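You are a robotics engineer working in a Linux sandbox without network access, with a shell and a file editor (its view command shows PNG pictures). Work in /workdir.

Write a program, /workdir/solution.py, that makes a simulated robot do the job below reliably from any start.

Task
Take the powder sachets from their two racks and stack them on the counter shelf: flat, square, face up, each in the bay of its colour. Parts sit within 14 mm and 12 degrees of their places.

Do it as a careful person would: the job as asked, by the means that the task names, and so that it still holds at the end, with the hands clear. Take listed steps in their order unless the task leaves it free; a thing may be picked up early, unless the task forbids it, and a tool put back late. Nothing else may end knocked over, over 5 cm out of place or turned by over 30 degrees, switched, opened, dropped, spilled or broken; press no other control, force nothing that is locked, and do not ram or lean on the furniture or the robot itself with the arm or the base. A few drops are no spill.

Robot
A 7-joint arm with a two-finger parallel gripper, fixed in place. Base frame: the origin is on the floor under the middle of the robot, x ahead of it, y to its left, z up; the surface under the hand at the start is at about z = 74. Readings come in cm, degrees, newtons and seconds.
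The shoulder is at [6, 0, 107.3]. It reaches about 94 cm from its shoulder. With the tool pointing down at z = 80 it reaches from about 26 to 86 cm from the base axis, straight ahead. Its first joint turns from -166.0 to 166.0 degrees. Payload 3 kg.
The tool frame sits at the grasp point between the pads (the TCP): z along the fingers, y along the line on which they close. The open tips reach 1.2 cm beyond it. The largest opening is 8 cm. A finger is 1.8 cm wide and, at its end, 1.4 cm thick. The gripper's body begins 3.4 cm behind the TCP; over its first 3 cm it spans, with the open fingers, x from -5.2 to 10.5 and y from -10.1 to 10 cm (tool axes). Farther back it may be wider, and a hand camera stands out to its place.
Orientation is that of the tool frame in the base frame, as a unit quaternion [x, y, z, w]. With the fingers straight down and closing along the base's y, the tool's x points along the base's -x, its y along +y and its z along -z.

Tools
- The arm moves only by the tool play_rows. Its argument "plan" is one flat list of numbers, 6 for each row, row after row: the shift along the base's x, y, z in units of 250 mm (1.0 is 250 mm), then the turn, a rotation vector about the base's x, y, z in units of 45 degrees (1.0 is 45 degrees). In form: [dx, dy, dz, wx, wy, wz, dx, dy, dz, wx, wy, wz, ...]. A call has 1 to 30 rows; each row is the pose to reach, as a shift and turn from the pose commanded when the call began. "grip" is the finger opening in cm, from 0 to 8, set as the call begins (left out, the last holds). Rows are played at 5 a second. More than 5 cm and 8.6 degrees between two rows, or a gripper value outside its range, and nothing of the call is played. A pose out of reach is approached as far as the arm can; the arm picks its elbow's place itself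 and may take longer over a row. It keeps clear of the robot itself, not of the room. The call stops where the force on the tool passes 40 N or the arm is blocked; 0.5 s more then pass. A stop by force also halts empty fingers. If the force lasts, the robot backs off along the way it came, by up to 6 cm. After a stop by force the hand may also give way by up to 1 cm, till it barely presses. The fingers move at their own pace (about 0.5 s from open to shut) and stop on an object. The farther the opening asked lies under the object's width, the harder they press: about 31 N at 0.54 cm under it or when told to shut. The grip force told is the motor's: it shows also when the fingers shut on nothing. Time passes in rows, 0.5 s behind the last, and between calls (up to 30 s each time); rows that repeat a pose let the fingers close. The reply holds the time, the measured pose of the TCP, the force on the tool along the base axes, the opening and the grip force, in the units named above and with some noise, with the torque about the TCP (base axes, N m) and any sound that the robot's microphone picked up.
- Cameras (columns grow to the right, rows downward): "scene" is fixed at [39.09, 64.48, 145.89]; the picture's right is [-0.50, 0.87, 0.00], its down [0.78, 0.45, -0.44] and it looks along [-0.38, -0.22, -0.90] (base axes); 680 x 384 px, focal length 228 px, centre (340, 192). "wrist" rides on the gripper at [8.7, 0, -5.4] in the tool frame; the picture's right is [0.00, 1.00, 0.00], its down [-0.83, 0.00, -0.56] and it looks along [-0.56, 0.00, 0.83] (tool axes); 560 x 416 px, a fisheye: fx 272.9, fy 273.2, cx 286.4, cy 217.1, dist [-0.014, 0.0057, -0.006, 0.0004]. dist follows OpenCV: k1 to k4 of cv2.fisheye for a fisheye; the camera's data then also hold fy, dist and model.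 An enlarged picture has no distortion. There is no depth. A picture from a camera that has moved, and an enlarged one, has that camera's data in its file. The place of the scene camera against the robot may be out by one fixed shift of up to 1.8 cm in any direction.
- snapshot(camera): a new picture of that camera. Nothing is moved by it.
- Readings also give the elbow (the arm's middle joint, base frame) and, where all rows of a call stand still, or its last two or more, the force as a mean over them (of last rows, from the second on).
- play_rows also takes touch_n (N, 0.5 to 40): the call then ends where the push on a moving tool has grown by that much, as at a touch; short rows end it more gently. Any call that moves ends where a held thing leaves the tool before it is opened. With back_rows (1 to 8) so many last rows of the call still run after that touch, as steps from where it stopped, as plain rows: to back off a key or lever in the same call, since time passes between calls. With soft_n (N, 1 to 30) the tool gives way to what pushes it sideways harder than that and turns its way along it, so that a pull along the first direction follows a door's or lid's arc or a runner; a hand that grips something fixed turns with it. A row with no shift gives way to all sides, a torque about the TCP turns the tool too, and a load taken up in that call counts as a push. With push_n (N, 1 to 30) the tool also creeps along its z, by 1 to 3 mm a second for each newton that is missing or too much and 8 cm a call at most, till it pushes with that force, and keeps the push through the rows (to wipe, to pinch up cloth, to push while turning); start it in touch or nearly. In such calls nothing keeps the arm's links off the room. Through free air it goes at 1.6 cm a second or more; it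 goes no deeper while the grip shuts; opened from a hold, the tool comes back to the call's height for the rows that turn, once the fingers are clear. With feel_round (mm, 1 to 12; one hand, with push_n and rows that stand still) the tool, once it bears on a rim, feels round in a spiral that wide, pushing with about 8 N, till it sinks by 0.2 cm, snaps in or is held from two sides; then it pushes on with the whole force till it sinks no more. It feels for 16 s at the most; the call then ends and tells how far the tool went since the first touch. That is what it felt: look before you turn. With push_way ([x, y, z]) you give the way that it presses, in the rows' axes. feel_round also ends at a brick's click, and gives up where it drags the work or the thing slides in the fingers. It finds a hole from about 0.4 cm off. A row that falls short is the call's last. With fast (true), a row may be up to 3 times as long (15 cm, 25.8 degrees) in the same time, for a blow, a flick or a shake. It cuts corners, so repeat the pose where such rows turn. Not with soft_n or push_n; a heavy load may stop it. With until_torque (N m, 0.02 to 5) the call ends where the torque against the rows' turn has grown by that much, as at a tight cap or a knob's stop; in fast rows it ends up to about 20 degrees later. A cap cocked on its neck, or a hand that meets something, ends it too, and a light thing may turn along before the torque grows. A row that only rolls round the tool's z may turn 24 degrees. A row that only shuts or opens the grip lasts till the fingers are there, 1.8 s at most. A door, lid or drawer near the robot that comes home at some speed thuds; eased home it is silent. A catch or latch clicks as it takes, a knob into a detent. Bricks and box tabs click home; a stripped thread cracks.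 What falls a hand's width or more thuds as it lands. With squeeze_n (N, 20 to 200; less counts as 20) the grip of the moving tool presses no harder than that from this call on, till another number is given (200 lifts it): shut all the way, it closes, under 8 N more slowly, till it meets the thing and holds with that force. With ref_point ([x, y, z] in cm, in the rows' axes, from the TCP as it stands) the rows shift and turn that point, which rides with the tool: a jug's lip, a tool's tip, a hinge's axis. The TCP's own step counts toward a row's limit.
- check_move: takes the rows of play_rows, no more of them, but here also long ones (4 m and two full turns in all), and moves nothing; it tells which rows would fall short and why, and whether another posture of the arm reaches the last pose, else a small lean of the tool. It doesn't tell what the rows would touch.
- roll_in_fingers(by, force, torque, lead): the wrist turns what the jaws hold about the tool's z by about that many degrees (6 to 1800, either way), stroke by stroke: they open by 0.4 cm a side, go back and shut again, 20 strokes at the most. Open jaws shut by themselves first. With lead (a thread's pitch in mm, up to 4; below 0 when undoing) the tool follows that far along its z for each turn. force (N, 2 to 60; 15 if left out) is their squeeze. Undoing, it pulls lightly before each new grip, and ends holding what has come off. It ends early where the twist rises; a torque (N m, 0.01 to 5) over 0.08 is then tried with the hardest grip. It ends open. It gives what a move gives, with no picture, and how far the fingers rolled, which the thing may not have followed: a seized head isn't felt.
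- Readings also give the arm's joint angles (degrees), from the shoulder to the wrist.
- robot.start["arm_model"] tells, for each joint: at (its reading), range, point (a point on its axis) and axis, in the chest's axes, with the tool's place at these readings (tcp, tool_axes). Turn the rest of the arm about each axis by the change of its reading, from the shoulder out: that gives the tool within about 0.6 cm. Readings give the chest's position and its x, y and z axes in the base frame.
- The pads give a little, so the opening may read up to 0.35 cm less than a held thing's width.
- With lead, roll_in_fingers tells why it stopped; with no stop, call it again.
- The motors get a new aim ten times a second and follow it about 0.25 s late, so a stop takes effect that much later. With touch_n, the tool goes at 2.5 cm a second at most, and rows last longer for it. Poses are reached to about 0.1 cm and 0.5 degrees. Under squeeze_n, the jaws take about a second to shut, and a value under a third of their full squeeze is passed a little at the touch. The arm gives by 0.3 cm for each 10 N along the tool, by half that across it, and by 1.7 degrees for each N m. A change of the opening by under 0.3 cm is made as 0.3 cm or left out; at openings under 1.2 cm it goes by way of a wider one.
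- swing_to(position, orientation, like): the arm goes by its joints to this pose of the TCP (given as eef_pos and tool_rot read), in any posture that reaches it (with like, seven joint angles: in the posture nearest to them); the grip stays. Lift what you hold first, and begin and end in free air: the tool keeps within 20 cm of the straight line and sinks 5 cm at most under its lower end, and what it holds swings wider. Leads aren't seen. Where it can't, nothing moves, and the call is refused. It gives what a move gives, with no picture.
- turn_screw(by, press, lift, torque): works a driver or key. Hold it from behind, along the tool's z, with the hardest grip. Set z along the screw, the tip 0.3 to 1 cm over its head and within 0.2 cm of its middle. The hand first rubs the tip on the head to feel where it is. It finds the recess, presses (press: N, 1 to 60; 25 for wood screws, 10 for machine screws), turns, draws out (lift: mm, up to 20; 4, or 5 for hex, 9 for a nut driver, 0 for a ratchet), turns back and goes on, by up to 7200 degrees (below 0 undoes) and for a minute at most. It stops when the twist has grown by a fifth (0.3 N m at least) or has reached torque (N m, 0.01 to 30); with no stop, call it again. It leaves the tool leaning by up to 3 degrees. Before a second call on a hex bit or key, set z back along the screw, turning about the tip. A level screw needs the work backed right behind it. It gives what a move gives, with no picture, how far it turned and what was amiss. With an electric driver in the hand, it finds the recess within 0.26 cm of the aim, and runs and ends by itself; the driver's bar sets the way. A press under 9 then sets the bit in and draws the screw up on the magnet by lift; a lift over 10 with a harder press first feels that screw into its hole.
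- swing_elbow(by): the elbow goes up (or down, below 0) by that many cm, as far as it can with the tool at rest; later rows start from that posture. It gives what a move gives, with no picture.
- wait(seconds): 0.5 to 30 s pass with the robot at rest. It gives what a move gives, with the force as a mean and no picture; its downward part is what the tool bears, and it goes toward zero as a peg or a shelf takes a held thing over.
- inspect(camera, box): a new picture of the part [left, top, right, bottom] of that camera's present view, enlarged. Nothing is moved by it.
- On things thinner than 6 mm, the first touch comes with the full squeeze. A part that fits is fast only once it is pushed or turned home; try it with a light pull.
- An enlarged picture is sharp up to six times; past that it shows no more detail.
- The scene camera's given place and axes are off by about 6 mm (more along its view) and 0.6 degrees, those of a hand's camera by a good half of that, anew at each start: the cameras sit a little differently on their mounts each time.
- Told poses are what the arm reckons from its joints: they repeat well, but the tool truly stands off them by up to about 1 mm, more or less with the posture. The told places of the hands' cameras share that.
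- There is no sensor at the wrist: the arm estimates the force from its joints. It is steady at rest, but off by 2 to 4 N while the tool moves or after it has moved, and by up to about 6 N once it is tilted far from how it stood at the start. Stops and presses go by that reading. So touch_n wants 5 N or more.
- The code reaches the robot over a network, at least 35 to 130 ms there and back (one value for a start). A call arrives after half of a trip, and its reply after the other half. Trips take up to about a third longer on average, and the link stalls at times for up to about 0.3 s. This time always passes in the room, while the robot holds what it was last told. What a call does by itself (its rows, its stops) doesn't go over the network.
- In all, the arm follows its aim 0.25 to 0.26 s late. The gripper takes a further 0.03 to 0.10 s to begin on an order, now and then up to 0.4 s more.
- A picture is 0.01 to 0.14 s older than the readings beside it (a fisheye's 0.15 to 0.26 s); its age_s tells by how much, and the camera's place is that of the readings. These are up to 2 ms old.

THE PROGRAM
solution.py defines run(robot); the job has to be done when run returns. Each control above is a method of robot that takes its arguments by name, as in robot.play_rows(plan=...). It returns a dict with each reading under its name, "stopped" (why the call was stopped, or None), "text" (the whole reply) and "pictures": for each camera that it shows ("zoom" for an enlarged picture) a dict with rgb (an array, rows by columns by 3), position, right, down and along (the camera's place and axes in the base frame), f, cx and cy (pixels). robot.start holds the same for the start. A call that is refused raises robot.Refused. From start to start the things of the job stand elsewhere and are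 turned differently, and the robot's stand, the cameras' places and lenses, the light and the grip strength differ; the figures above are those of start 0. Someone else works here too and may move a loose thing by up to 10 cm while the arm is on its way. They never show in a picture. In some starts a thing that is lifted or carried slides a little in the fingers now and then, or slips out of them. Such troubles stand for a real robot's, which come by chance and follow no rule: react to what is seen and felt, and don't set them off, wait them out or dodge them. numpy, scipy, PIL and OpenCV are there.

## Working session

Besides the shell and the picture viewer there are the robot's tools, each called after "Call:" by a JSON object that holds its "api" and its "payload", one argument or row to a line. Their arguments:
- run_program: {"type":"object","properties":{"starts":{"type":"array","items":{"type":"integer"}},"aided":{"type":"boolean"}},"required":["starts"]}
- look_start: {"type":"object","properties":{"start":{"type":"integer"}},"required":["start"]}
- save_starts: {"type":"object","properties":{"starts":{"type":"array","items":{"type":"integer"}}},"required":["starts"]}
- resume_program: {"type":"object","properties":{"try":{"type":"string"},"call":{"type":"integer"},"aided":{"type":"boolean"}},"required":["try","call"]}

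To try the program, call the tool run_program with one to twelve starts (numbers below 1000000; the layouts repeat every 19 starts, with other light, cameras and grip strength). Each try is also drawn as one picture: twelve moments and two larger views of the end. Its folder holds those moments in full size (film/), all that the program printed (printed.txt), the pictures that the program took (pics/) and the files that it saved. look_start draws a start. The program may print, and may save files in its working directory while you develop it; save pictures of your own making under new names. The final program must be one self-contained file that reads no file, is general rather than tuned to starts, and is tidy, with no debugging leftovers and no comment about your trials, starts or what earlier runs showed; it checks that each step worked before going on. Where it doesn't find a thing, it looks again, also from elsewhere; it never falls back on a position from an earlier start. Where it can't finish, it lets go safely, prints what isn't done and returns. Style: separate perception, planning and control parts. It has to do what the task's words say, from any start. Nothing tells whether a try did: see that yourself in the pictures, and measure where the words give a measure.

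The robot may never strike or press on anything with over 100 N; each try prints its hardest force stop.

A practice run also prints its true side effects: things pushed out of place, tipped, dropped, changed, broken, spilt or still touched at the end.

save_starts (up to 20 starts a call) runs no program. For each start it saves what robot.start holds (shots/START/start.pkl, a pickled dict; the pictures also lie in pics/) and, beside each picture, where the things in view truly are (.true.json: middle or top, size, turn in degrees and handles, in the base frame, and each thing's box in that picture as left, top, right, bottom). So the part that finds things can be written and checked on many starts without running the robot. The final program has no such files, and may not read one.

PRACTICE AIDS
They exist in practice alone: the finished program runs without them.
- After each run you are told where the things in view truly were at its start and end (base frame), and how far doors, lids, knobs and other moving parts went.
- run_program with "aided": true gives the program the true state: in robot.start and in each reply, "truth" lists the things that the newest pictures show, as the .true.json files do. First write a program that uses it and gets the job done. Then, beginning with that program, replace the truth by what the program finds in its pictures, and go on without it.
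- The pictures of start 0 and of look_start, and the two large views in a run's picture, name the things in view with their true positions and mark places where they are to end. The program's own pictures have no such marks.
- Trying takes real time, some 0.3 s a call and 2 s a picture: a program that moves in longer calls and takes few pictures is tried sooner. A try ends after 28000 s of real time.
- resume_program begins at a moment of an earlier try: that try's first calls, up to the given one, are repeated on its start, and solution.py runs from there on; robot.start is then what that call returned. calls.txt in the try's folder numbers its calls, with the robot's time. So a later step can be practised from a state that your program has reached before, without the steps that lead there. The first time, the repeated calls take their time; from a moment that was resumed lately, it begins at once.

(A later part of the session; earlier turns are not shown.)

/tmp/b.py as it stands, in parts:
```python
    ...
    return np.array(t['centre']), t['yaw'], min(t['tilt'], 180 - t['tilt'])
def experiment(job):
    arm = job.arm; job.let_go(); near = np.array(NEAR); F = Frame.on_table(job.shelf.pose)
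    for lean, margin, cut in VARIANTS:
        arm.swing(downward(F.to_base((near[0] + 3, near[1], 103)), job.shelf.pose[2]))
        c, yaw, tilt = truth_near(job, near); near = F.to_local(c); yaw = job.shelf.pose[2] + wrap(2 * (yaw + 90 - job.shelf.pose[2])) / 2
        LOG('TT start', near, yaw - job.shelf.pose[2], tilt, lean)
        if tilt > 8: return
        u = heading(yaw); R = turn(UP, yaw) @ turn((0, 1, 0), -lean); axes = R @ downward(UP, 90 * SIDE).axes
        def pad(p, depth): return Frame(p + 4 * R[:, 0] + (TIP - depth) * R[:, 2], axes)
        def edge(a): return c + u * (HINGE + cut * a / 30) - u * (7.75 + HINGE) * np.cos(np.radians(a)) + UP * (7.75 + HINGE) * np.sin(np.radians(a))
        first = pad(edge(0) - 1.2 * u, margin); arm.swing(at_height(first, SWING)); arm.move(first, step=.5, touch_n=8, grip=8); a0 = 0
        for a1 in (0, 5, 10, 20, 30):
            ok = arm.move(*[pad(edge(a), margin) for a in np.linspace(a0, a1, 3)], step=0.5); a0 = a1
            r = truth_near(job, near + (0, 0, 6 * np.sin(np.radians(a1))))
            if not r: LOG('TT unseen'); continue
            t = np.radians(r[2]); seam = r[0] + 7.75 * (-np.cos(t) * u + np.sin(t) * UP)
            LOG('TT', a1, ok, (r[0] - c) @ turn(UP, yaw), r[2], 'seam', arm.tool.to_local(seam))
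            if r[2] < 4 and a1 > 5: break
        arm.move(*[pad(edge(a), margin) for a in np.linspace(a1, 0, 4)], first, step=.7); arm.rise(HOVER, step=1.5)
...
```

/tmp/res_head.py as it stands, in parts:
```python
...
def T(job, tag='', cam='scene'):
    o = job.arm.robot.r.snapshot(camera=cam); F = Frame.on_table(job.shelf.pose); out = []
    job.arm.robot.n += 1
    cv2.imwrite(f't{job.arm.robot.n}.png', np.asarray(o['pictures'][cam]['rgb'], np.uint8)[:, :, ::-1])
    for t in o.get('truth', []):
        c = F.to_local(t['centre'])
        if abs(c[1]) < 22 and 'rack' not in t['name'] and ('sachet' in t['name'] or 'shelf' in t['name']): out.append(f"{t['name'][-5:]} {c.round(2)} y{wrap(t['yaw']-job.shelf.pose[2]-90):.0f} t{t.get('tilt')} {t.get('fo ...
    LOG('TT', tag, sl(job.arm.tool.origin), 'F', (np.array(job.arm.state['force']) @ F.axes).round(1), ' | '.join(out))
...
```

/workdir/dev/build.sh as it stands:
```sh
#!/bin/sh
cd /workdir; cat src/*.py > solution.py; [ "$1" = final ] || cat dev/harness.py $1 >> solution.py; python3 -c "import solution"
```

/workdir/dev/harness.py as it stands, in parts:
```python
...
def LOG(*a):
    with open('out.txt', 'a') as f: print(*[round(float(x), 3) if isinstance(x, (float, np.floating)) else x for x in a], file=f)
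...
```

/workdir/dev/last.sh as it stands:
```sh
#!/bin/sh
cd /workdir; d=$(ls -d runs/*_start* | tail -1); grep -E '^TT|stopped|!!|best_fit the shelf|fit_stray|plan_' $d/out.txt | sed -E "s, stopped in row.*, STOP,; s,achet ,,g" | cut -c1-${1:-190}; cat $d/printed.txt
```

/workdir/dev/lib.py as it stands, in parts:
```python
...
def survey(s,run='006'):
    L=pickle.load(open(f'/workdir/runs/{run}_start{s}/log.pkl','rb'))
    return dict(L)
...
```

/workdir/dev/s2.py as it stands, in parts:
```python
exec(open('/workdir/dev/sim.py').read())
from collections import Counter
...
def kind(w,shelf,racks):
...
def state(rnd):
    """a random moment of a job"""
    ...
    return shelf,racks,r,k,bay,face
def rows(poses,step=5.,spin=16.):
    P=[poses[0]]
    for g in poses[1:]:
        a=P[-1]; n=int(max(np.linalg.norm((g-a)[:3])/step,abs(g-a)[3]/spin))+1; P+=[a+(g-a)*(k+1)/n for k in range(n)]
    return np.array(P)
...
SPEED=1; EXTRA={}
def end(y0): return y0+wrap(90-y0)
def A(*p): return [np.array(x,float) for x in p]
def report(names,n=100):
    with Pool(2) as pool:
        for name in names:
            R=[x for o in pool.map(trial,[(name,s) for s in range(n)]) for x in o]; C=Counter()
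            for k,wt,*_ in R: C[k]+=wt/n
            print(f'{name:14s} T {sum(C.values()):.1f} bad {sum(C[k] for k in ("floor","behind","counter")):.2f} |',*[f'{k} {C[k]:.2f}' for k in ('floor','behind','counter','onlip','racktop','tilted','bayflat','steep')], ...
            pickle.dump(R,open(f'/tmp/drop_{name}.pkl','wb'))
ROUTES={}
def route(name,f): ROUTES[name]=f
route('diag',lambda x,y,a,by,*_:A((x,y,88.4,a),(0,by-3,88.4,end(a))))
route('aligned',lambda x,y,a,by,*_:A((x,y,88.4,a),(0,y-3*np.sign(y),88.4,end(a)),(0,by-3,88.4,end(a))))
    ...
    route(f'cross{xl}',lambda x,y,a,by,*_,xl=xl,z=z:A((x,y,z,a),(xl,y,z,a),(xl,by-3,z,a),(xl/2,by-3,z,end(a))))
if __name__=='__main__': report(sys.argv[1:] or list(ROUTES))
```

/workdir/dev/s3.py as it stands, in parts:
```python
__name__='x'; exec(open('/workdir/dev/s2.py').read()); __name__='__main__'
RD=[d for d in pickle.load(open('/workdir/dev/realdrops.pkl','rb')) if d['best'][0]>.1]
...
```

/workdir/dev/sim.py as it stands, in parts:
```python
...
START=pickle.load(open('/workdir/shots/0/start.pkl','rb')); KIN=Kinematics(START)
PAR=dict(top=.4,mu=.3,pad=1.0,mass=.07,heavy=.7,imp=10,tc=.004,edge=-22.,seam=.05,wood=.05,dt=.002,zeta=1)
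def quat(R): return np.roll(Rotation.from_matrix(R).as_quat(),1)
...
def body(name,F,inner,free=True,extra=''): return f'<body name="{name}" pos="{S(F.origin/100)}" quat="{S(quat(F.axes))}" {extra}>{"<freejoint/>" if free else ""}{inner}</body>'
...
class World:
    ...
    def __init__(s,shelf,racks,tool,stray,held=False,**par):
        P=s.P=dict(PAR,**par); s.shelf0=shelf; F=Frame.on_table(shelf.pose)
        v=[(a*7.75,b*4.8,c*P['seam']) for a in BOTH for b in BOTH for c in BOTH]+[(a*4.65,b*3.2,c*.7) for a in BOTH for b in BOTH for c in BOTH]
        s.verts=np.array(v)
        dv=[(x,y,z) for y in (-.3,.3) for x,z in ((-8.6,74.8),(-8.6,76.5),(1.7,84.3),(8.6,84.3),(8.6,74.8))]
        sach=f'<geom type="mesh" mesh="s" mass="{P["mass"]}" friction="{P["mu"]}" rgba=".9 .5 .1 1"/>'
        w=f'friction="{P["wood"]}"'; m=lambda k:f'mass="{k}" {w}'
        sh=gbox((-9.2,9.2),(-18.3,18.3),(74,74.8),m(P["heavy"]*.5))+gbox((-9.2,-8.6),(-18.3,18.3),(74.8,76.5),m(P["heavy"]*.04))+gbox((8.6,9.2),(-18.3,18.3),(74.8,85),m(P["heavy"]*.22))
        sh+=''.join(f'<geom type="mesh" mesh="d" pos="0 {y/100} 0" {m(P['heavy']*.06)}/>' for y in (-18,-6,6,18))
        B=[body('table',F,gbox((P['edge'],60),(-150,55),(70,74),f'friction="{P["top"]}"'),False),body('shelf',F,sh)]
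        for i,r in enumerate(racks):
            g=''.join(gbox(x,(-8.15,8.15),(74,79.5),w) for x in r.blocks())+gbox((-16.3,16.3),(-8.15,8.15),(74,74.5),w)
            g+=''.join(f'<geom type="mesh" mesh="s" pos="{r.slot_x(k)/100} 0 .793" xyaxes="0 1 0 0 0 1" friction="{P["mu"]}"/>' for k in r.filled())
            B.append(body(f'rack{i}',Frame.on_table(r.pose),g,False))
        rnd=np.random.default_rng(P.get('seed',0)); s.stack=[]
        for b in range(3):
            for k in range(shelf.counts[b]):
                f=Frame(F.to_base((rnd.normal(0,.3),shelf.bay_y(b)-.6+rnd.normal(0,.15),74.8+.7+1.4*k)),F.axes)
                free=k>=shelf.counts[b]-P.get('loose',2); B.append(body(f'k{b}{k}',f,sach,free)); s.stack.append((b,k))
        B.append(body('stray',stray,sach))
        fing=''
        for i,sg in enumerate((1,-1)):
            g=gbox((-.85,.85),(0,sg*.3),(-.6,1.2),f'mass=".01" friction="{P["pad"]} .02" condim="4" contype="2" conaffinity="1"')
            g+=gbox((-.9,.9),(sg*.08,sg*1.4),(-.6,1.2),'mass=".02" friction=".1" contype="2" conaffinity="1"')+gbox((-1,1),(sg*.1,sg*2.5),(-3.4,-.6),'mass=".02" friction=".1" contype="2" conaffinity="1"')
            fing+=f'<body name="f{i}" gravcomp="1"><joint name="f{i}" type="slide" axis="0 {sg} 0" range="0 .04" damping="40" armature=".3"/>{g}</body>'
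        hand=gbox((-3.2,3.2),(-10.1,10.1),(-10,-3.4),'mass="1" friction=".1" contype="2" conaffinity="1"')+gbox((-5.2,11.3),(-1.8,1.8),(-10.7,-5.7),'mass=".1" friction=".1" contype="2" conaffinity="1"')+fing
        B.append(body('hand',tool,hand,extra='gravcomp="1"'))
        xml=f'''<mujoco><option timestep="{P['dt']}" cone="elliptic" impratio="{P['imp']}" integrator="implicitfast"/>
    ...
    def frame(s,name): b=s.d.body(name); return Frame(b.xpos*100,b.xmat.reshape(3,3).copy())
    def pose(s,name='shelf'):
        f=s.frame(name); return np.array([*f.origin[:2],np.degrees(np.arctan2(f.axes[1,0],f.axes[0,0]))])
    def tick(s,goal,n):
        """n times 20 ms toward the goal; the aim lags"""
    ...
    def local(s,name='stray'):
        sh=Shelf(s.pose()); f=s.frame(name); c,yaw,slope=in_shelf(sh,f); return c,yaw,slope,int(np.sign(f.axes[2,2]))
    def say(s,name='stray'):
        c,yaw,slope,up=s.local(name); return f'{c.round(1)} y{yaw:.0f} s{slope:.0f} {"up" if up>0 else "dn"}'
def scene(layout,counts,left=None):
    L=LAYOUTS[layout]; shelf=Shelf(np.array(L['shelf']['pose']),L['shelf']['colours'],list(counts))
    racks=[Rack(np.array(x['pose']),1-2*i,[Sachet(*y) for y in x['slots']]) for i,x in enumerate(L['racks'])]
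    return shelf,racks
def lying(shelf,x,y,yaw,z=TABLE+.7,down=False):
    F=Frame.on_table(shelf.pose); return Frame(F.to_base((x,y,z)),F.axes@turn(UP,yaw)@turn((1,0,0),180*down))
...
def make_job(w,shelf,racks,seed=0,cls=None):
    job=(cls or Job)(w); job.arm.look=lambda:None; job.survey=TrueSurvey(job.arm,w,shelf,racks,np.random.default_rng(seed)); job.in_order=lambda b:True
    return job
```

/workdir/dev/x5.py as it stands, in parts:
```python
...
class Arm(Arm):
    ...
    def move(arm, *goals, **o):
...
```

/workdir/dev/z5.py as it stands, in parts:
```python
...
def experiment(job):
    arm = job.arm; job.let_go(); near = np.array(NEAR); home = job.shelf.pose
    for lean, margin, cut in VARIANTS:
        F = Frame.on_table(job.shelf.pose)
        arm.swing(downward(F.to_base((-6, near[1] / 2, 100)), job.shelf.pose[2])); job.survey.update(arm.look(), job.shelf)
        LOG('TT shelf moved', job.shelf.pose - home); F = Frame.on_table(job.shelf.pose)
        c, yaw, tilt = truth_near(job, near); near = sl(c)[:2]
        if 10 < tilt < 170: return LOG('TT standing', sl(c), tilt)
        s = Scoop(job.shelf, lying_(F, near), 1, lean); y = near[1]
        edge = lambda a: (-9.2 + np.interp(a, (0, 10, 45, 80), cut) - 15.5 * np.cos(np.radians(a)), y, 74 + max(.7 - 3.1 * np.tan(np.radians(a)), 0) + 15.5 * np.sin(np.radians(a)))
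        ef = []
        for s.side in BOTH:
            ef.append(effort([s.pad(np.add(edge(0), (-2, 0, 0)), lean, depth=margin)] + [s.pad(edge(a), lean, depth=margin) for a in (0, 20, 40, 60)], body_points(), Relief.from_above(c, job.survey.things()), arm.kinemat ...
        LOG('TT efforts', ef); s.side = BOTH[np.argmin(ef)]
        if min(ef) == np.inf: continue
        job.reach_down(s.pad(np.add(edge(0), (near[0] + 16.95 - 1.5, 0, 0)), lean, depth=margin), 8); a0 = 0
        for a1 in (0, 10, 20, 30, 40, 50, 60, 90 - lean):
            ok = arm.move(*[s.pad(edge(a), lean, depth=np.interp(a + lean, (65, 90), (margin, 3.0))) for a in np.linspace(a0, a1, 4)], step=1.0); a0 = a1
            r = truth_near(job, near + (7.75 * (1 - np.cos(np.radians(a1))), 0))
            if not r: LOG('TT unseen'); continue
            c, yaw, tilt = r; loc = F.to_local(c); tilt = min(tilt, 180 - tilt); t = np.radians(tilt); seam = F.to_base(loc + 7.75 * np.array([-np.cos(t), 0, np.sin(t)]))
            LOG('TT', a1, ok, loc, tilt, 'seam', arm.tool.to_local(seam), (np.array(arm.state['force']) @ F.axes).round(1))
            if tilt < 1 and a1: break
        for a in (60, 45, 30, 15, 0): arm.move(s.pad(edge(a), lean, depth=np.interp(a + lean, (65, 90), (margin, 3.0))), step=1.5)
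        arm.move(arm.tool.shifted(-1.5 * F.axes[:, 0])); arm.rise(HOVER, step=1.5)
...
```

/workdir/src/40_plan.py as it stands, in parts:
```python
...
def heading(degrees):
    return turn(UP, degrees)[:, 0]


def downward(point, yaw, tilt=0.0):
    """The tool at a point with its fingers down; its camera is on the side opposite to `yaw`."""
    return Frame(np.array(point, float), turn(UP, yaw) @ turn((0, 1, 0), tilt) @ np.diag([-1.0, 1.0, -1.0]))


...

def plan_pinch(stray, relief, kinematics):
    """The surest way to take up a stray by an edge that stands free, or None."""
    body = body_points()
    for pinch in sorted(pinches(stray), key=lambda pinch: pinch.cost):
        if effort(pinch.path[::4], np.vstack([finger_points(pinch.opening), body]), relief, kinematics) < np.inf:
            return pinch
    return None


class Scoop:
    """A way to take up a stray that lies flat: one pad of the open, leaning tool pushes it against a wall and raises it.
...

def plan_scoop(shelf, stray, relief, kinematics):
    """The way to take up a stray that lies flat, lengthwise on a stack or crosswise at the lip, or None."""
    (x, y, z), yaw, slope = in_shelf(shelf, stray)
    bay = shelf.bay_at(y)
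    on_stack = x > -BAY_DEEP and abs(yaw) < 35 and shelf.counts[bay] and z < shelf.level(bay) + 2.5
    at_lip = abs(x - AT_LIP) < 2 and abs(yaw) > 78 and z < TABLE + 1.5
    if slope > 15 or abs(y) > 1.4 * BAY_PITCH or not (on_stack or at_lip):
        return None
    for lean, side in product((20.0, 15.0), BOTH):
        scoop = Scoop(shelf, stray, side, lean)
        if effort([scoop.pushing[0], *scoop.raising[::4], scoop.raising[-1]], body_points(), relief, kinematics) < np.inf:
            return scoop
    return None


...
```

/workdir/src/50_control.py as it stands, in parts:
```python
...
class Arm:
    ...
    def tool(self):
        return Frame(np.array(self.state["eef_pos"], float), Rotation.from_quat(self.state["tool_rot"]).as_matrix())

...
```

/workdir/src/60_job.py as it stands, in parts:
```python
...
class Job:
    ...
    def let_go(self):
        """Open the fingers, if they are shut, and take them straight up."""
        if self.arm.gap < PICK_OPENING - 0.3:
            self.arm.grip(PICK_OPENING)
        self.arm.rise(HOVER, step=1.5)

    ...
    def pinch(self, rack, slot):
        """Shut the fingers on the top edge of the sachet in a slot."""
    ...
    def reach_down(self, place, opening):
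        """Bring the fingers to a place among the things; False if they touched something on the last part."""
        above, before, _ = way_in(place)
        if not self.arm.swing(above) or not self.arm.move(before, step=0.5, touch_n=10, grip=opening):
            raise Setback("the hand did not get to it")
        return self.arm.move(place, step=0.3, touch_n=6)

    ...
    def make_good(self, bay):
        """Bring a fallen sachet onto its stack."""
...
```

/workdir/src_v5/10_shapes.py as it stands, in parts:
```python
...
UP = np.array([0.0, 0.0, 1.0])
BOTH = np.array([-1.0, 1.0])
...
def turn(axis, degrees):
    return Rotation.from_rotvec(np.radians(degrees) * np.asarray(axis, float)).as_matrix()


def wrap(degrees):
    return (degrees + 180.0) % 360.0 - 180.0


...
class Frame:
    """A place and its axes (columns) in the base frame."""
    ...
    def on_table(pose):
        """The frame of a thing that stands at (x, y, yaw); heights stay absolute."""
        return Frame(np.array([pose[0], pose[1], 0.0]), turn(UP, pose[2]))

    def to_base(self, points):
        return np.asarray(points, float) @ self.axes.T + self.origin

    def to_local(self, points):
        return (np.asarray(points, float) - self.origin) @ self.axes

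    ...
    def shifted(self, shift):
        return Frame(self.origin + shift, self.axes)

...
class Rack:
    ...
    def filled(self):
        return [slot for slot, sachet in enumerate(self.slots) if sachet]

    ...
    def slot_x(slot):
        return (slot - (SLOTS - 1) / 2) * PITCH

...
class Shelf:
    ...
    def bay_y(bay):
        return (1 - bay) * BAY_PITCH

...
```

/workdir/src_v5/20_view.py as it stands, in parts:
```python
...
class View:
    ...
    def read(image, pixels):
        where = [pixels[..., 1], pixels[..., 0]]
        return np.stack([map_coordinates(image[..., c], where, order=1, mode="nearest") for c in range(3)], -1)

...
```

```bash
cd /workdir; python3 - <<'E'
s=open('dev/z5.py').read()
s=s.replace("y = near[1]\n","y = min(near[1], 16.3)\n").replace("        if min(ef) == np.inf: continue\n","        if min(ef) == np.inf: s.side = -1\n")
s=s.replace("def experiment(job):\n","""def friction(job):
    arm = job.arm; rack = job.survey.racks[1]; k = rack.filled()[0]; job.pinch(rack, k); arm.move(rest=3, grip=3); arm.move(arm.tool.shifted(UP)); arm.move(rest=9, grip=0, squeeze_n=20); t = arm.tool
    for dz in np.arange(.25, 1.6, .25):
        arm.move(t.shifted(-dz * UP), step=.15); LOG('TT fr', dz, (arm.tool.origin - t.origin)[2], arm.state['force'], arm.gap, arm.state['grip_force'], arm.state['stopped'])
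    arm.move(rest=3, grip=2.3, squeeze_n=200); job.let_go()
def experiment(job):
    job.let_go(); friction(job)
""")
open('dev/z5.py','w').write(s)
E
(cat dev/z5.py; echo "NEAR=(-17.2,18.5); VARIANTS=[(20,1.2,(.1,.4,.9,.9)),(30,1.2,(-.4,-.4,-.4,-.4))]") > /tmp/b.py; python3 dev/mkres.py 045_start7 127 /tmp/b.py; grep -n '#12[4-8] ' runs/045_start7/out.txt | cut -c1-100
```

```text
145:   #124 play_ 193.9 [36.56, 51.82, 96.02] F [-1.9, 0.7, 2.3] g 2.32 0.0 q [56, 20, 7, 108, -15, 
147:   #125 swing 200.1 [33.73, 54.63, 103.0] F [-0.3, 0.5, 0.4] g 2.32 0.2 q [64, 13, -1, 108, 0, 5
148:   #127 pic
150:   #128 swing 203.9 [33.74, 48.97, 103.06] F [0.6, 1.3, 1.2] g 2.32 0.0 q [55, 5, 6, 119, 0, 56,
```

Call:
{"api": "resume_program", "payload": {
  "try": "045_start7",
  "call": 127,
  "aided": true
}}

```text
start 7: the program crashed; ended at 278 s after 56 calls; force stops 0; side effects: none; picture: runs/054_start7/film.png
truly, at the start (base frame, cm): washing powder sachet middle [15.8, 55.8, 79.3], turned 0.0 degrees; washing powder sachet middle [18.7, 57.8, 79.3], turned 0.0 degrees; washing powder sachet middle [21.5, 59.8, 79.3], turned 0.0 degrees; washing powder sachet middle [24.4, 61.8, 79.3], turned 0.0 degrees; washing powder sachet middle [27.3, 63.8, 79.3], turned 0.0 degrees; washing powder sachet middle [30.2, 65.7, 79.3], turned 0.0 degrees; washing powder sachet middle [33.0, 67.7, 79.3], turned 0.0 degrees; washing powder sachet middle [35.9, 69.7, 79.3], turned 0.0 degrees; washing powder sachet middle [38.8, 71.7, 79.3], turned 0.0 degrees; washing powder sachet middle [68.1, 14.2, 79.3], turned 0.0 degrees; washing powder sachet middle [70.7, 16.5, 79.3], turned 0.0 degrees; washing powder sachet middle [73.3, 18.9, 79.3], turned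 0.0 degrees; washing powder sachet middle [75.9, 21.2, 79.3], turned 0.0 degrees; washing powder sachet middle [78.5, 23.6, 79.3], turned 0.0 degrees; washing powder sachet middle [81.1, 25.9, 79.3], turned 0.0 degrees; washing powder sachet middle [83.7, 28.3, 79.3], turned 0.0 degrees
truly, at the end (base frame, cm): washing powder sachet middle [15.6, 55.6, 79.3], turned 34.0 degrees; washing powder sachet middle [18.5, 57.7, 79.3], turned 34.0 degrees; washing powder sachet middle [21.4, 59.7, 79.3], turned 34.0 degrees; washing powder sachet middle [24.2, 61.8, 79.3], turned -145.0 degrees; washing powder sachet middle [23.3, 41.9, 74.7], turned -47.0 degrees; washing powder sachet middle [30.0, 65.7, 79.3], turned 34.0 degrees; washing powder sachet middle [40.4, 47.9, 75.5], turned -46.0 degrees; washing powder sachet middle [35.8, 69.7, 79.3], turned 34.0 degrees; washing powder sachet middle [48.9, 39.4, 75.5], turned -47.0 degrees; washing powder sachet middle [60.0, 6.6, 79.3], turned 42.0 degrees; washing powder sachet middle [62.6, 9.1, 79.3], turned -137.0 degrees; washing powder sachet middle [65.2, 11.4, 79.3], turned 42.0 degrees; washing powder sachet middle [67.7, 13.8, 79.3], turned 42.0 degrees; washing powder sachet middle [70.3, 16.2, 79.3], turned 42.0 degrees; washing powder sachet middle [72.9, 18.5, 79.3], turned 42.0 degrees; washing powder sachet middle [57.3, 31.0, 75.5], turned -47.0 degrees
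Traceback (most recent call last):
  File "solution.py", line 1687, in run
    experiment(restore(Spy(robot)))
    ~~~~~~~~~~^^^^^^^^^^^^^^^^^^^^^
  File "solution.py", line 1715, in experiment
    job.reach_down(s.pad(np.add(edge(0), (near[0] + 16.95 - 1.5, 0, 0)), lean, depth=margin), 8); a0 = 0
    ~~~~~~~~~~~~~~^^^^^^^^^^^^^^^^^^^^^^^^^^^^^^^^^^^^^^^^^^^^^^^^^^^^^^^^^^^^^^^^^^^^^^^^^^^^^^
  File "solution.py", line 1453, in reach_down
    raise Setback("the hand did not get to it")
<run_path>.Setback: the hand did not get to it
```

```bash
cd /workdir; dev/last.sh 150 | grep -v best_fit
```

```text
TT fr 0.25 -0.02 [-2.4, 0.3, 8.5] 1.26 17.2 None
TT fr 0.5 -0.03 [-2.0, 0.2, 17.8] 1.26 17.5 None
TT fr 0.75 -0.44 [-2.2, 0.2, 23.7] 1.3 18.9 None
TT fr 1.0 -0.93 [1.1, 0.0, 23.4] 1.29 18.5 None
TT fr 1.25 -1.24 [0.3, -0.5, 24.0] 1.29 18.2 None
TT fr 1.5 -1.52 [-0.5, -0.4, 23.3] 1.3 18.8 None
TT shelf moved [-0.02 -0.04  0.06]
TT efforts [np.float64(167.99999999999997), np.float64(168.0)]
TT 0 True [-16.77  18.29  74.7 ] 0 seam [ 1.95 -3.94  0.05] [-1.8  0.8  1.5]
TT 10 True [-16.35  18.29  75.5 ] 8 seam [ 1.97 -3.96  0.24] [-2.6  0.2  0. ]
TT 20 True [-15.78  18.29  76.6 ] 18 seam [ 1.93 -4.04  0.4 ] [-3.8  0.7  0.9]
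TT 30 True [-14.93  18.43  78.1 ] 30 seam [ 2.18 -3.78 -0.1 ] [-0.6  0.8  0.3]
TT 40 True [-14.08  18.57  79.2 ] 40 seam [ 2.21 -3.63 -0.18] [0.4 1.3 0.8]
TT 50 True [-12.95  18.71  80.2 ] 51 seam [ 2.42 -3.5  -0.53] [0.9 1.2 0.4]
TT 60 True [-11.82  18.85  80.9 ] 61 seam [ 2.65 -3.49 -1.18] [ 1.6  1.1 -0.9]
TT 70 True [-10.34  18.92  81.5 ] 73 seam [ 2.54 -2.89 -1.82] [1.  1.4 0.3]
TT shelf moved [ 0.54  0.48 -1.84]
TT efforts [inf, inf]
   !! REFUSED swing_to it found no way there; nothing moved
!! SETBACK the hand did not get to it
Traceback (most recent call last):
  File "solution.py", line 1687, in run
    experiment(restore(Spy(robot)))
    ~~~~~~~~~~^^^^^^^^^^^^^^^^^^^^^
  File "solution.py", line 1715, in experiment
    job.reach_down(s.pad(np.add(edge(0), (near[0] + 16.95 - 1.5, 0, 0)), lean, depth=margin), 8); a0 = 0
    ~~~~~~~~~~~~~~^^^^^^^^^^^^^^^^^^^^^^^^^^^^^^^^^^^^^^^^^^^^^^^^^^^^^^^^^^^^^^^^^^^^^^^^^^^^^^
  File "solution.py", line 1453, in reach_down
    raise Setback("the hand did not get to it")
<run_path>.Setback: the hand did not get to it
```

```bash
cd /workdir; sed -i 's/PAR=dict(top=.4,mu=.3,pad=1.0/PAR=dict(top=.3,mu=.28,pad=.65/; s/seam=.05/seam=.23/; s/(a\*4.65,b\*3.2,c\*.7)/(a*5.8,b*3.4,c*.72)/; s/74.8+.7+1.4\*k/74.8+.72+1.44*k/' dev/sim.py; cat > dev/s1.py <<'E'
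exec(open('/workdir/dev/sim.py').read())
print('real: 0:.05 8:.24 18:.4 30:-.1 40:-.18 51:-.53 61:-1.18 73:-1.82')
for par in ({},dict(heavy=.3),dict(heavy=.15),dict(imp=1,heavy=.3),dict(tc=.01,imp=1,heavy=.3),dict(tc=.02,imp=3,heavy=.3),dict(tc=.02,imp=1,heavy=1.5)):
    shelf,racks=scene(7,(1,1,1)); stray=lying(shelf,-17.2,18.3,0)
    w=World(shelf,racks,downward(stray.origin+25*UP,45),stray,**par); job=make_job(w,shelf,racks); arm=job.arm
    s=Scoop(shelf,stray,-1,20); lean=20; margin=1.2; cut=(.2,.5,1.,1.)
    edge = lambda a: (-9.2 + np.interp(a, (0, 10, 45, 80), cut) - 15.5 * np.cos(np.radians(a)), 16.3, 74 + max(.7 - 3.1 * np.tan(np.radians(a)), 0) + 15.5 * np.sin(np.radians(a)))
    job.reach_down(s.pad(np.add(edge(0), (-1.7, 0, 0)), lean, depth=margin), 8); a0=0; out=[]
    for a1 in (0,10,20,30,40,50,60,70):
        arm.move(*[s.pad(edge(a), lean, depth=np.interp(a + lean, (65, 90), (margin, 3.0))) for a in np.linspace(a0, a1, 4)], step=1.0); a0=a1; w.tick(w.cmd,20)
        f=w.frame('stray'); p=min((f.to_base((k*7.75,0,0)) for k in BOTH),key=lambda p:p@heading(45))
        out.append(f'{w.local()[2]:.0f}:{arm.tool.to_local(p)[2]:.2f}')
    print(par,*out,(w.pose()-shelf.pose).round(1))
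E
python3 dev/s1.py
```

```text
real: 0:.05 8:.24 18:.4 30:-.1 40:-.18 51:-.53 61:-1.18 73:-1.82
{} 0:-0.03 9:-0.04 20:-0.05 30:-0.25 41:-0.34 52:-0.67 62:-1.34 74:-1.88 [ 0.5  0.4 -1.5]
{'heavy': 0.3} 0:-0.03 9:-0.01 19:0.01 30:-0.04 40:-0.19 51:-0.54 62:-1.23 74:-1.82 [ 0.5  0.4 -1.8]
{'heavy': 0.15} 0:-0.03 9:0.02 19:0.06 29:0.08 40:-0.04 50:-0.41 61:-1.12 73:-1.76 [ 0.6  0.5 -2.1]
{'imp': 1, 'heavy': 0.3} 0:-0.03 9:-0.03 20:-0.10 30:-0.19 41:-0.29 51:-0.63 62:-1.30 74:-1.86 [ 0.5  0.4 -1.6]
{'tc': 0.01, 'imp': 1, 'heavy': 0.3} 0:-0.05 9:-0.10 20:-0.20 31:-0.31 41:-0.38 52:-0.70 63:-1.35 74:-1.88 [ 0.5  0.4 -1.4]
{'tc': 0.02, 'imp': 3, 'heavy': 0.3} 0:-0.05 9:-0.09 20:-0.19 31:-0.29 41:-0.39 52:-0.70 63:-1.35 75:-1.88 [ 0.4  0.3 -1.3]
{'tc': 0.02, 'imp': 1, 'heavy': 1.5} 1:-0.35 13:-0.85 23:-0.90 33:-0.94 44:-0.91 54:-1.13 65:-1.67 78:-2.03 [ 0.1  0.1 -0.4]
```

```bash
cd /workdir; sed -i 's/heavy=.7/heavy=.35/' dev/sim.py; cat > dev/s4.py <<'E'
# drops on a route, then the program's rescue, in my own model
__name__='x'; exec(open('/workdir/dev/s2.py').read()); __name__='__main__'
NOTE=[]
for nm in ('plan_pinch','plan_scoop','plan_push'):
    if nm in globals():
        def wrap_(f,nm=nm):
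            def g(*a):
                g.depth=getattr(wrap_,'d',0); wrap_.d=g.depth+1
                try: r=f(*a)
                finally: wrap_.d-=1
                if r and not wrap_.d: NOTE.append(nm[5:]+(f'{r.rise:.0f}' if hasattr(r,'rise') else ''))
                return r
            return g
        globals()[nm]=wrap_(globals()[nm])
_S=Setback
class Setback(_S):
    def __init__(s,m): super().__init__(m); NOTE.append('!'+m[-12:].replace(' ','_'))
def setup(name,seed,**par):
    rnd=np.random.default_rng(seed); shelf,racks,r,k,bay,face=state(rnd); F=Frame.on_table(shelf.pose)
    s=F.to_local(Frame.on_table(r.pose).to_base((r.slot_x(k),0,0))); ry=r.pose[2]-shelf.pose[2]
    y0=ry+(0 if face>0 else 180); P=rows(ROUTES[name](s[0],s[1],y0,shelf.bay_y(bay),shelf,bay,r.side))
    w=World(shelf,racks,downward((35,15,110),30),lying(shelf,40,0,0),loose=2,mu=rnd.uniform(.25,.33),seed=seed,**par)
    b=w.m.body('stray'); a=w.m.jnt_qposadr[b.jntadr[0]]; v=w.m.jnt_dofadr[b.jntadr[0]]
    t=rnd.random()*(len(P)-1); i=int(t); p=P[i]+(P[i+1]-P[i])*(t-i); vel=(P[i+1]-P[i])*5
    R=F.axes@turn(UP,p[3])@np.array([[0,0,1],[1,0,0],[0,1,0]])@turn(rnd.normal(0,1.,3),1)
    w.d.qpos[a:a+7]=(*F.to_base((p[0],p[1],p[2]+4.8))/100,*quat(R)); w.d.qvel[v:v+6]=(*(F.axes@vel[:3]/100),*(R.T@UP*np.radians(vel[3])+rnd.normal(0,.4,3)))
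    w.tick(w.cmd,100); return w,shelf,racks,bay,(len(P)-1)*.2
def rescue(a):
    name,seed,only=a; w,shelf,racks,bay,T=setup(name,seed); k=kind(w,shelf,racks); first=w.say(); NOTE.clear(); t=time.time()
    if only and k not in only: return None
    job=make_job(w,shelf,racks,seed); c0=list(shelf.counts)
    try: job.make_good(bay); ok=True
    except _S as e: ok=False
    return dict(seed=seed,kind=k,ok=ok,T=T,txt=f'{seed} {k} k{c0} b{bay} {first} -> {w.say()} F{w.peak:.0f} '+' '.join(NOTE),peak=w.peak,cpu=time.time()-t,n=len(NOTE))
if __name__=='__main__':
    name=sys.argv[1]; seeds=eval(sys.argv[2]); only=sys.argv[3].split(',') if len(sys.argv)>3 else None
    with Pool(2) as p: R=[r for r in p.imap_unordered(rescue,[(name,s,only) for s in seeds]) if r]
    R.sort(key=lambda r:(r['kind'],r['seed'])); open('/tmp/s4.txt','w').write('\n'.join(('ok   ' if r['ok'] else 'FAIL ')+r['txt'] for r in R)+'\n')
    print(name,'lost time %.3f'%np.mean([r['T']*(not r['ok']) for r in R]),'of %.2f'%np.mean([r['T'] for r in R]),'peak',round(max(r['peak'] for r in R)),'cpu %.1f'%np.mean([r['cpu'] for r in R]),'|',*[f"{k} {sum(r['ok'] for r in R if r['kind']==k)}/{n}" for k,n in sorted(Counter(r['kind'] for r in R).items())])
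E
export OMP_NUM_THREADS=1 OPENBLAS_NUM_THREADS=1; time python3 dev/s4.py aligned "range(100)"; grep FAIL /tmp/s4.txt | cut -c1-200
```

```text
aligned lost time 1.396 of 2.52 peak 83 cpu 4.8 | bayflat 13/21 behind 0/1 counter 0/4 floor 0/3 racktop 10/33 steep 21/36 tilted 1/2
FAIL 7 bayflat k[6, 4, 1] b1 [ -0.3 -12.4  77. ] y-3 s0 dn -> [ 6.  -0.  82.3] y-0 s72 up F7 scoop pinch pinch pinch pinch pinch !in_and_again !in_and_again
FAIL 9 bayflat k[6, 6, 3] b2 [-0.1  5.9 84.8] y2 s7 up -> [ 0.8  6.1 84.9] y-10 s8 up F2 scoop !_not_come_up scoop !_not_come_up scoop !_not_come_up scoop !_not_come_up scoop !_not_come_up pinch !_not
FAIL 28 bayflat k[6, 6, 3] b2 [ -1.  -12.   79.9] y2 s0 dn -> [  1.3 -12.6  79.1] y0 s21 up F6 scoop !_not_come_up pinch pinch pinch !_not_come_up pinch pinch !_not_come_up pinch !_not_come_up pinch p
FAIL 31 bayflat k[6, 6, 4] b2 [ 0.1  2.5 84.6] y4 s7 up -> [  5.4 -12.   82.1] y0 s68 up F18 scoop !_not_come_up pinch pinch pinch pinch pinch pinch !in_and_again !in_and_again
FAIL 38 bayflat k[6, 1, 1] b1 [-0.2  7.2 84.8] y7 s7 up -> [ 0.2 12.2 84.2] y2 s0 up F8 pinch !ir_way_to_it pinch !_not_come_up pinch !_not_come_up pinch !_not_come_up pinch !_not_come_up pinch !_not_
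FAIL 57 bayflat k[6, 5, 1] b1 [ -0.4 -11.5  77. ] y1 s0 up -> [ 7.3  0.  84.4] y21 s84 up F8 scoop pinch pinch pinch pinch pinch !in_and_again !in_and_again
FAIL 81 bayflat k[5, 1, 1] b0 [-0.7 -0.3 77. ] y1 s0 dn -> [ 1.1 11.9 82. ] y1 s18 up F10 scoop pinch pinch !_not_come_up pinch !_not_come_up pinch !_not_come_up scoop !_not_come_up pinch !_not_come_u
FAIL 83 bayflat k[3, 1, 1] b0 [ -0.6 -11.7  77. ] y-1 s0 dn -> [ 1.2 11.5 78.9] y0 s19 up F6 scoop pinch pinch pinch pinch !_not_come_up pinch !_not_come_up pinch !'t_get_at_it
FAIL 63 behind k[6, 3, 1] b1 [ 16.6 -22.6  77.7] y-49 s23 dn -> [ 16.6 -22.6  77.7] y-49 s23 dn F0 !'t_get_at_it
FAIL 13 counter k[6, 6, 3] b2 [-20.2 -13.5  74.7] y5 s0 up -> [-20.2 -13.5  74.7] y5 s0 up F0 !'t_get_at_it
FAIL 29 counter k[0, 0, 0] b0 [-20.6  13.8  74.7] y-43 s0 up -> [-20.6  13.8  74.7] y-43 s0 up F0 !'t_get_at_it
FAIL 44 counter k[1, 0, 1] b1 [-17.3  23.9  74.7] y-29 s0 up -> [-17.3  23.9  74.7] y-29 s0 up F0 !'t_get_at_it
FAIL 49 counter k[4, 1, 1] b0 [-21.6 -16.   74.7] y-0 s0 dn -> [-21.6 -16.   74.7] y-0 s0 dn F0 !'t_get_at_it
FAIL 1 floor k[6, 2, 1] b1 [-57.   42.4   0.7] y-2 s0 up -> [-57.   42.4   0.7] y-2 s0 up F0 !_found_again
FAIL 24 floor k[3, 1, 1] b0 [-41.3 -13.8   0.7] y-31 s0 dn -> [-41.3 -13.8   0.7] y-31 s0 dn F0 !_found_again
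FAIL 71 floor k[2, 1, 1] b0 [-39.7   8.3   0.7] y16 s0 up -> [-39.7   8.3   0.7] y16 s0 up F0 !_found_again
FAIL 5 racktop k[6, 6, 2] b2 [ -1.9 -24.6  80.2] y-19 s0 dn -> [ -1.9 -24.6  80.2] y-19 s0 dn F0 !'t_get_at_it
FAIL 18 racktop k[5, 1, 1] b0 [ -0.4 -35.6  84.8] y13 s0 up -> [ -0.  -36.9  84.8] y15 s0 up F1 pinch !_not_come_up pinch !_not_come_up !'t_get_at_it
FAIL 19 racktop k[5, 1, 1] b0 [ -0.7 -38.6  84.8] y22 s0 up -> [ -0.7 -38.6  84.8] y22 s0 up F0 !'t_get_at_it
FAIL 20 racktop k[3, 1, 1] b0 [  6.3 -27.7  84.8] y59 s0 dn -> [-18.   13.7  74.7] y-1 s0 up F3 pinch !'t_get_at_it
FAIL 23 racktop k[6, 5, 1] b1 [ -3.5 -33.8  80.2] y-79 s0 up -> [ -3.5 -33.8  80.2] y-79 s0 up F0 !'t_get_at_it
FAIL 25 racktop k[1, 0, 1] b1 [ 4.3 34.8 84.8] y47 s0 dn -> [ 4.3 34.8 84.8] y47 s0 dn F0 !'t_get_at_it
FAIL 32 racktop k[1, 0, 1] b1 [-0.3 32.8 84.8] y1 s0 dn -> [-0.6 35.  84.8] y-0 s0 dn F5 pinch !_not_come_up pinch !_not_come_up pinch !_not_come_up !'t_get_at_it
FAIL 34 racktop k[0, 0, 0] b0 [ 3.8 35.7 84.8] y40 s0 dn -> [ 3.8 35.7 84.8] y40 s0 dn F0 !'t_get_at_it
FAIL 37 racktop k[6, 5, 1] b1 [ -7.7 -33.8  80.2] y86 s0 up -> [ -7.7 -33.8  80.2] y86 s0 up F0 !'t_get_at_it
FAIL 41 racktop k[6, 6, 5] b2 [ 0.  29.9 80.2] y32 s0 up -> [ 0.  29.9 80.2] y32 s0 up F0 !'t_get_at_it
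FAIL 47 racktop k[6, 6, 1] b2 [  2.4 -33.6  80.2] y21 s0 up -> [  2.4 -33.6  80.2] y21 s0 up F0 !'t_get_at_it
FAIL 50 racktop k[6, 6, 2] b2 [  0.6 -35.9  80.2] y6 s0 up -> [  0.6 -35.9  80.2] y6 s0 up F0 !'t_get_at_it
FAIL 53 racktop k[0, 0, 0] b0 [ 2.5 33.4 84.8] y35 s0 dn -> [ 2.5 33.4 84.8] y35 s0 dn F7 pinch !_not_come_up !'t_get_at_it
FAIL 55 racktop k[6, 6, 2] b2 [ -5.  -26.7  80.2] y-53 s0 dn -> [  0.4 -30.4  80.2] y-67 s0 up F1 pinch !'t_get_at_it
FAIL 64 racktop k[6, 6, 4] b2 [ 2.6 28.  80.2] y-86 s0 up -> [ 2.6 28.  80.2] y-86 s0 up F0 !'t_get_at_it
FAIL 66 racktop k[6, 6, 4] b2 [ 1.8 27.2 80.2] y76 s0 up -> [ 1.8 27.2 80.2] y76 s0 up F0 !'t_get_at_it
FAIL 76 racktop k[6, 6, 2] b2 [ -4.  -23.8  80.2] y-23 s0 dn -> [ -4.  -23.8  80.2] y-23 s0 dn F0 !'t_get_at_it
FAIL 77 racktop k[6, 6, 2] b2 [ -2.  -27.8  80.2] y-29 s0 dn -> [  1.7 -30.7  80.2] y-37 s0 dn F6 pinch !_not_come_up pinch !_not_come_up pinch !_not_come_up pinch !_not_come_up pinch !_not_come_up pi
FAIL 80 racktop k[6, 6, 1] b2 [  8.6 -32.1  80.2] y40 s0 dn -> [  8.6 -32.1  80.2] y40 s0 dn F0 !'t_get_at_it
FAIL 82 racktop k[6, 6, 5] b2 [-2.4 24.  80.2] y19 s0 up -> [-2.4 24.  80.2] y19 s0 up F1 pinch !_not_come_up !'t_get_at_it
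FAIL 92 racktop k[6, 3, 1] b1 [  0.7 -37.9  84.8] y-30 s0 up -> [ -0.5 -40.4  84.8] y-43 s0 up F1 pinch !_not_come_up pinch !_not_come_up !'t_get_at_it
FAIL 95 racktop k[6, 2, 1] b1 [ 0.9 37.6 84.8] y-57 s0 dn -> [ 2.4 40.8 81.4] y83 s21 dn F1 pinch !_not_come_up pinch !_not_come_up pinch !_not_come_up pinch !_not_come_up pinch !_not_come_up pinch !_
FAIL 98 racktop k[6, 6, 4] b2 [ 9.1 32.  80.2] y86 s0 up -> [ 9.1 32.  80.2] y86 s0 up F0 !'t_get_at_it
FAIL 0 steep k[6, 4, 1] b1 [  7.  -31.7  82.1] y-85 s36 dn -> [  7.  -31.7  82.1] y-85 s36 dn F22 pinch !ir_way_to_it pinch !ir_way_to_it pinch !ir_way_to_it pinch !ir_way_to_it pinch !ir_way_to_it pi
FAIL 6 steep k[6, 2, 1] b1 [-2.5 20.3 78.5] y1 s67 dn -> [-2.5 20.3 78.5] y1 s67 dn F0 !'t_get_at_it
FAIL 16 steep k[6, 3, 1] b1 [ 14.2 -33.5  82.1] y88 s36 up -> [ 17.5 -33.6  79.3] y88 s90 up F16 pinch !ir_way_to_it pinch !_not_come_up !'t_get_at_it
FAIL 33 steep k[5, 1, 1] b0 [-0.   1.3 79.6] y-25 s41 dn -> [-0.   1.3 79.6] y-25 s41 dn F0 !'t_get_at_it
FAIL 39 steep k[6, 2, 1] b1 [-2.7 33.1 84.7] y-36 s39 dn -> [ 3.3  0.8 81.8] y-90 s35 dn F50 pinch !its_way_down !its_way_down !its_way_down !its_way_down !its_way_down !its_way_down !its_way_down
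FAIL 42 steep k[6, 6, 1] b2 [ -0.7 -20.1  78.7] y4 s77 dn -> [-18.8   6.   74.7] y-8 s0 up F36 pinch !_not_come_up pinch !_not_come_up pinch !_not_come_up !'t_get_at_it
FAIL 60 steep k[3, 1, 1] b0 [ 12.4 -35.1  79.3] y85 s90 dn -> [ 12.4 -35.1  79.3] y85 s90 dn F0 !'t_get_at_it
FAIL 69 steep k[6, 3, 1] b1 [ -0.3 -10.5  79.9] y-35 s48 dn -> [ -0.  -10.9  79.6] y-26 s40 dn F22 pinch !ir_way_to_it pinch !ir_way_to_it pinch !ir_way_to_it pinch !ir_way_to_it pinch !ir_way_to_it p
FAIL 72 steep k[6, 6, 3] b2 [ 1.9 28.8 82.1] y-88 s36 dn -> [ 1.9 28.8 82.1] y-88 s36 dn F22 pinch !ir_way_to_it pinch !ir_way_to_it pinch !ir_way_to_it pinch !ir_way_to_it pinch !ir_way_to_it pinch !
FAIL 75 steep k[1, 1, 1] b0 [-0.2 19.5 78.8] y3 s83 up -> [-10.3  30.7  78.8] y85 s90 dn F7 pinch !_not_come_up !ot_get_to_it !ot_get_to_it !ot_get_to_it !ot_get_to_it !ot_get_to_it !ot_get_to_it
FAIL 78 steep k[5, 1, 1] b0 [ -0.4 -21.7  78.3] y-2 s61 up -> [  3.1 -19.   78.8] y-0 s90 dn F36 pinch !_not_come_up pinch !_not_come_up pinch !_not_come_up pinch !_not_come_up pinch !_not_come_up pin
FAIL 84 steep k[6, 6, 1] b2 [  0.4 -21.2  78.8] y-7 s83 up -> [-20.2 -10.9  74.7] y-20 s0 dn F70 pinch !_not_come_up pinch !its_way_down !its_way_down !its_way_down !its_way_down !its_way_down !its_wa
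FAIL 86 steep k[6, 4, 1] b1 [ -0.  -19.2  78.8] y-1 s90 up -> [  0.7 -19.2  78.8] y-0 s90 dn F30 pinch !_not_come_up pinch !_not_come_up pinch !_not_come_up pinch !ir_way_to_it pinch !_not_come_up pin
FAIL 88 steep k[1, 1, 1] b0 [-2.8 15.4 81.4] y7 s37 up -> [-19.6  14.2  74.7] y17 s0 up F1 pinch !_not_come_up !'t_get_at_it
FAIL 99 steep k[6, 2, 1] b1 [-0.6 20.  78.7] y6 s74 up -> [-0.6 20.  78.7] y6 s74 up F0 !'t_get_at_it
FAIL 10 tilted k[6, 6, 5] b2 [ 0.3 -9.6 84.3] y25 s13 up -> [  6.5 -12.1  84.6] y5 s76 up F12 pinch !_not_come_up scoop !ir_way_to_it pinch !_not_come_up scoop !_not_come_up pinch pinch pinch pinch pi
real	4m3.650s
user	8m2.735s
sys	0m0.690s
```

```bash
cd /workdir; python3 - <<'E'
s=open('dev/s2.py').read()
a=s.index("def end(y0)"); b=s.index("def A(*p)")
s=s[:a]+"def end(y0,side=1): return y0+wrap(90-y0)-(360 if side<0 and y0>90 else 0)*np.sign(wrap(90-y0))\n"+s[b:]
a=s.index("route('diag'"); b=s.index("if __name__")
s=s[:a]+'''route('diag',lambda x,y,a,by,sh,b,sd:A((x,y,88.4,a),(0,by-3,88.4,end(a,sd))))
route('aligned',lambda x,y,a,by,sh,b,sd:A((x,y,88.4,a),(0,y-3*sd,88.4,end(a,sd)),(0,by-3,88.4,end(a,sd))))
for xl in (1,2.5,4):
  for z in (86,88.4):
    for yt in (26,20,12):
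      route(f'L{xl}_{z}_{yt}',lambda x,y,a,by,sh,b,sd,xl=xl,z=z,yt=yt:A((x,y,z,a),(xl,yt*sd,z,end(a,sd)),(xl,by-3,z,end(a,sd))))
      if z==86: route(f'R{xl}_{z}_{yt}',lambda x,y,a,by,sh,b,sd,xl=xl,z=z,yt=yt:A((x,y,z,a),(xl,y-3*sd,z,a),(xl,yt*sd,z,end(a,sd)),(xl,by-3,z,end(a,sd))))
'''+s[b:]
s=s.replace("def rows(poses,step=5.,spin=16.)","def rows(poses,step=5.,spin=20.)").replace("def report(names,n=100)","def report(names,n=150)")
open('dev/s2.py','w').write(s)
E
export OMP_NUM_THREADS=1 OPENBLAS_NUM_THREADS=1; time python3 dev/s2.py
```

```text
diag           T 2.0 bad 0.45 | floor 0.04 behind 0.16 counter 0.25 onlip 0.09 racktop 0.14 tilted 0.36 bayflat 0.34 steep 0.60
aligned        T 2.9 bad 0.18 | floor 0.03 behind 0.05 counter 0.09 onlip 0.03 racktop 0.81 tilted 0.11 bayflat 0.63 steep 1.15
L1_86_26       T 2.8 bad 0.23 | floor 0.03 behind 0.05 counter 0.15 onlip 0.03 racktop 0.65 tilted 0.08 bayflat 0.66 steep 1.14
R1_86_26       T 3.3 bad 0.21 | floor 0.02 behind 0.04 counter 0.15 onlip 0.04 racktop 0.51 tilted 0.10 bayflat 0.69 steep 1.72
L1_86_20       T 2.6 bad 0.30 | floor 0.02 behind 0.08 counter 0.19 onlip 0.04 racktop 0.34 tilted 0.13 bayflat 0.67 steep 1.09
R1_86_20       T 3.0 bad 0.30 | floor 0.06 behind 0.03 counter 0.21 onlip 0.07 racktop 0.31 tilted 0.12 bayflat 0.67 steep 1.57
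L1_86_12       T 2.3 bad 0.35 | floor 0.03 behind 0.12 counter 0.20 onlip 0.07 racktop 0.21 tilted 0.15 bayflat 0.75 steep 0.78
R1_86_12       T 2.7 bad 0.35 | floor 0.08 behind 0.01 counter 0.26 onlip 0.05 racktop 0.17 tilted 0.15 bayflat 0.82 steep 1.18
L1_88.4_26     T 2.8 bad 0.28 | floor 0.04 behind 0.06 counter 0.18 onlip 0.03 racktop 0.60 tilted 0.12 bayflat 0.65 steep 1.12
L1_88.4_20     T 2.6 bad 0.34 | floor 0.04 behind 0.11 counter 0.20 onlip 0.04 racktop 0.32 tilted 0.11 bayflat 0.62 steep 1.14
L1_88.4_12     T 2.3 bad 0.40 | floor 0.05 behind 0.15 counter 0.20 onlip 0.08 racktop 0.22 tilted 0.15 bayflat 0.71 steep 0.75
L2.5_86_26     T 2.8 bad 0.17 | floor 0.02 behind 0.08 counter 0.07 onlip 0.02 racktop 0.63 tilted 0.19 bayflat 0.46 steep 1.33
R2.5_86_26     T 3.3 bad 0.13 | floor 0.02 behind 0.03 counter 0.09 onlip 0.01 racktop 0.59 tilted 0.21 bayflat 0.47 steep 1.84
L2.5_86_20     T 2.6 bad 0.24 | floor 0.02 behind 0.11 counter 0.11 onlip 0.02 racktop 0.32 tilted 0.14 bayflat 0.54 steep 1.31
R2.5_86_20     T 3.0 bad 0.20 | floor 0.02 behind 0.03 counter 0.14 onlip 0.06 racktop 0.35 tilted 0.22 bayflat 0.46 steep 1.74
L2.5_86_12     T 2.3 bad 0.34 | floor 0.02 behind 0.15 counter 0.17 onlip 0.03 racktop 0.21 tilted 0.22 bayflat 0.58 steep 0.92
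R2.5_86_12     T 2.7 bad 0.14 | floor 0.03 behind 0.01 counter 0.10 onlip 0.05 racktop 0.23 tilted 0.23 bayflat 0.69 steep 1.37
L2.5_88.4_26   T 2.8 bad 0.25 | floor 0.03 behind 0.07 counter 0.15 onlip 0.03 racktop 0.61 tilted 0.20 bayflat 0.32 steep 1.39
L2.5_88.4_20   T 2.6 bad 0.30 | floor 0.03 behind 0.12 counter 0.15 onlip 0.05 racktop 0.36 tilted 0.17 bayflat 0.35 steep 1.33
L2.5_88.4_12   T 2.3 bad 0.41 | floor 0.04 behind 0.17 counter 0.20 onlip 0.08 racktop 0.20 tilted 0.22 bayflat 0.45 steep 0.93
L4_86_26       T 2.8 bad 0.20 | floor 0.02 behind 0.10 counter 0.08 onlip 0.04 racktop 0.67 tilted 0.32 bayflat 0.24 steep 1.32
R4_86_26       T 3.3 bad 0.14 | floor 0.02 behind 0.06 counter 0.06 onlip 0.02 racktop 0.66 tilted 0.38 bayflat 0.20 steep 1.86
L4_86_20       T 2.6 bad 0.25 | floor 0.02 behind 0.13 counter 0.10 onlip 0.04 racktop 0.35 tilted 0.25 bayflat 0.27 steep 1.41
R4_86_20       T 3.0 bad 0.17 | floor 0.03 behind 0.07 counter 0.08 onlip 0.05 racktop 0.42 tilted 0.35 bayflat 0.25 steep 1.78
L4_86_12       T 2.3 bad 0.37 | floor 0.02 behind 0.17 counter 0.18 onlip 0.04 racktop 0.20 tilted 0.29 bayflat 0.36 steep 1.04
R4_86_12       T 2.7 bad 0.16 | floor 0.01 behind 0.04 counter 0.12 onlip 0.02 racktop 0.27 tilted 0.34 bayflat 0.35 steep 1.59
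L4_88.4_26     T 2.8 bad 0.28 | floor 0.01 behind 0.12 counter 0.14 onlip 0.07 racktop 0.70 tilted 0.35 bayflat 0.23 steep 1.18
L4_88.4_20     T 2.6 bad 0.38 | floor 0.02 behind 0.14 counter 0.22 onlip 0.09 racktop 0.39 tilted 0.26 bayflat 0.25 steep 1.20
L4_88.4_12     T 2.3 bad 0.44 | floor 0.03 behind 0.20 counter 0.21 onlip 0.14 racktop 0.21 tilted 0.28 bayflat 0.33 steep 0.89WARNING: Linesearch objective is not convex

WARNING: Linesearch objective is not convex


real	5m34.678s
user	10m59.157s
sys	0m1.196s
```

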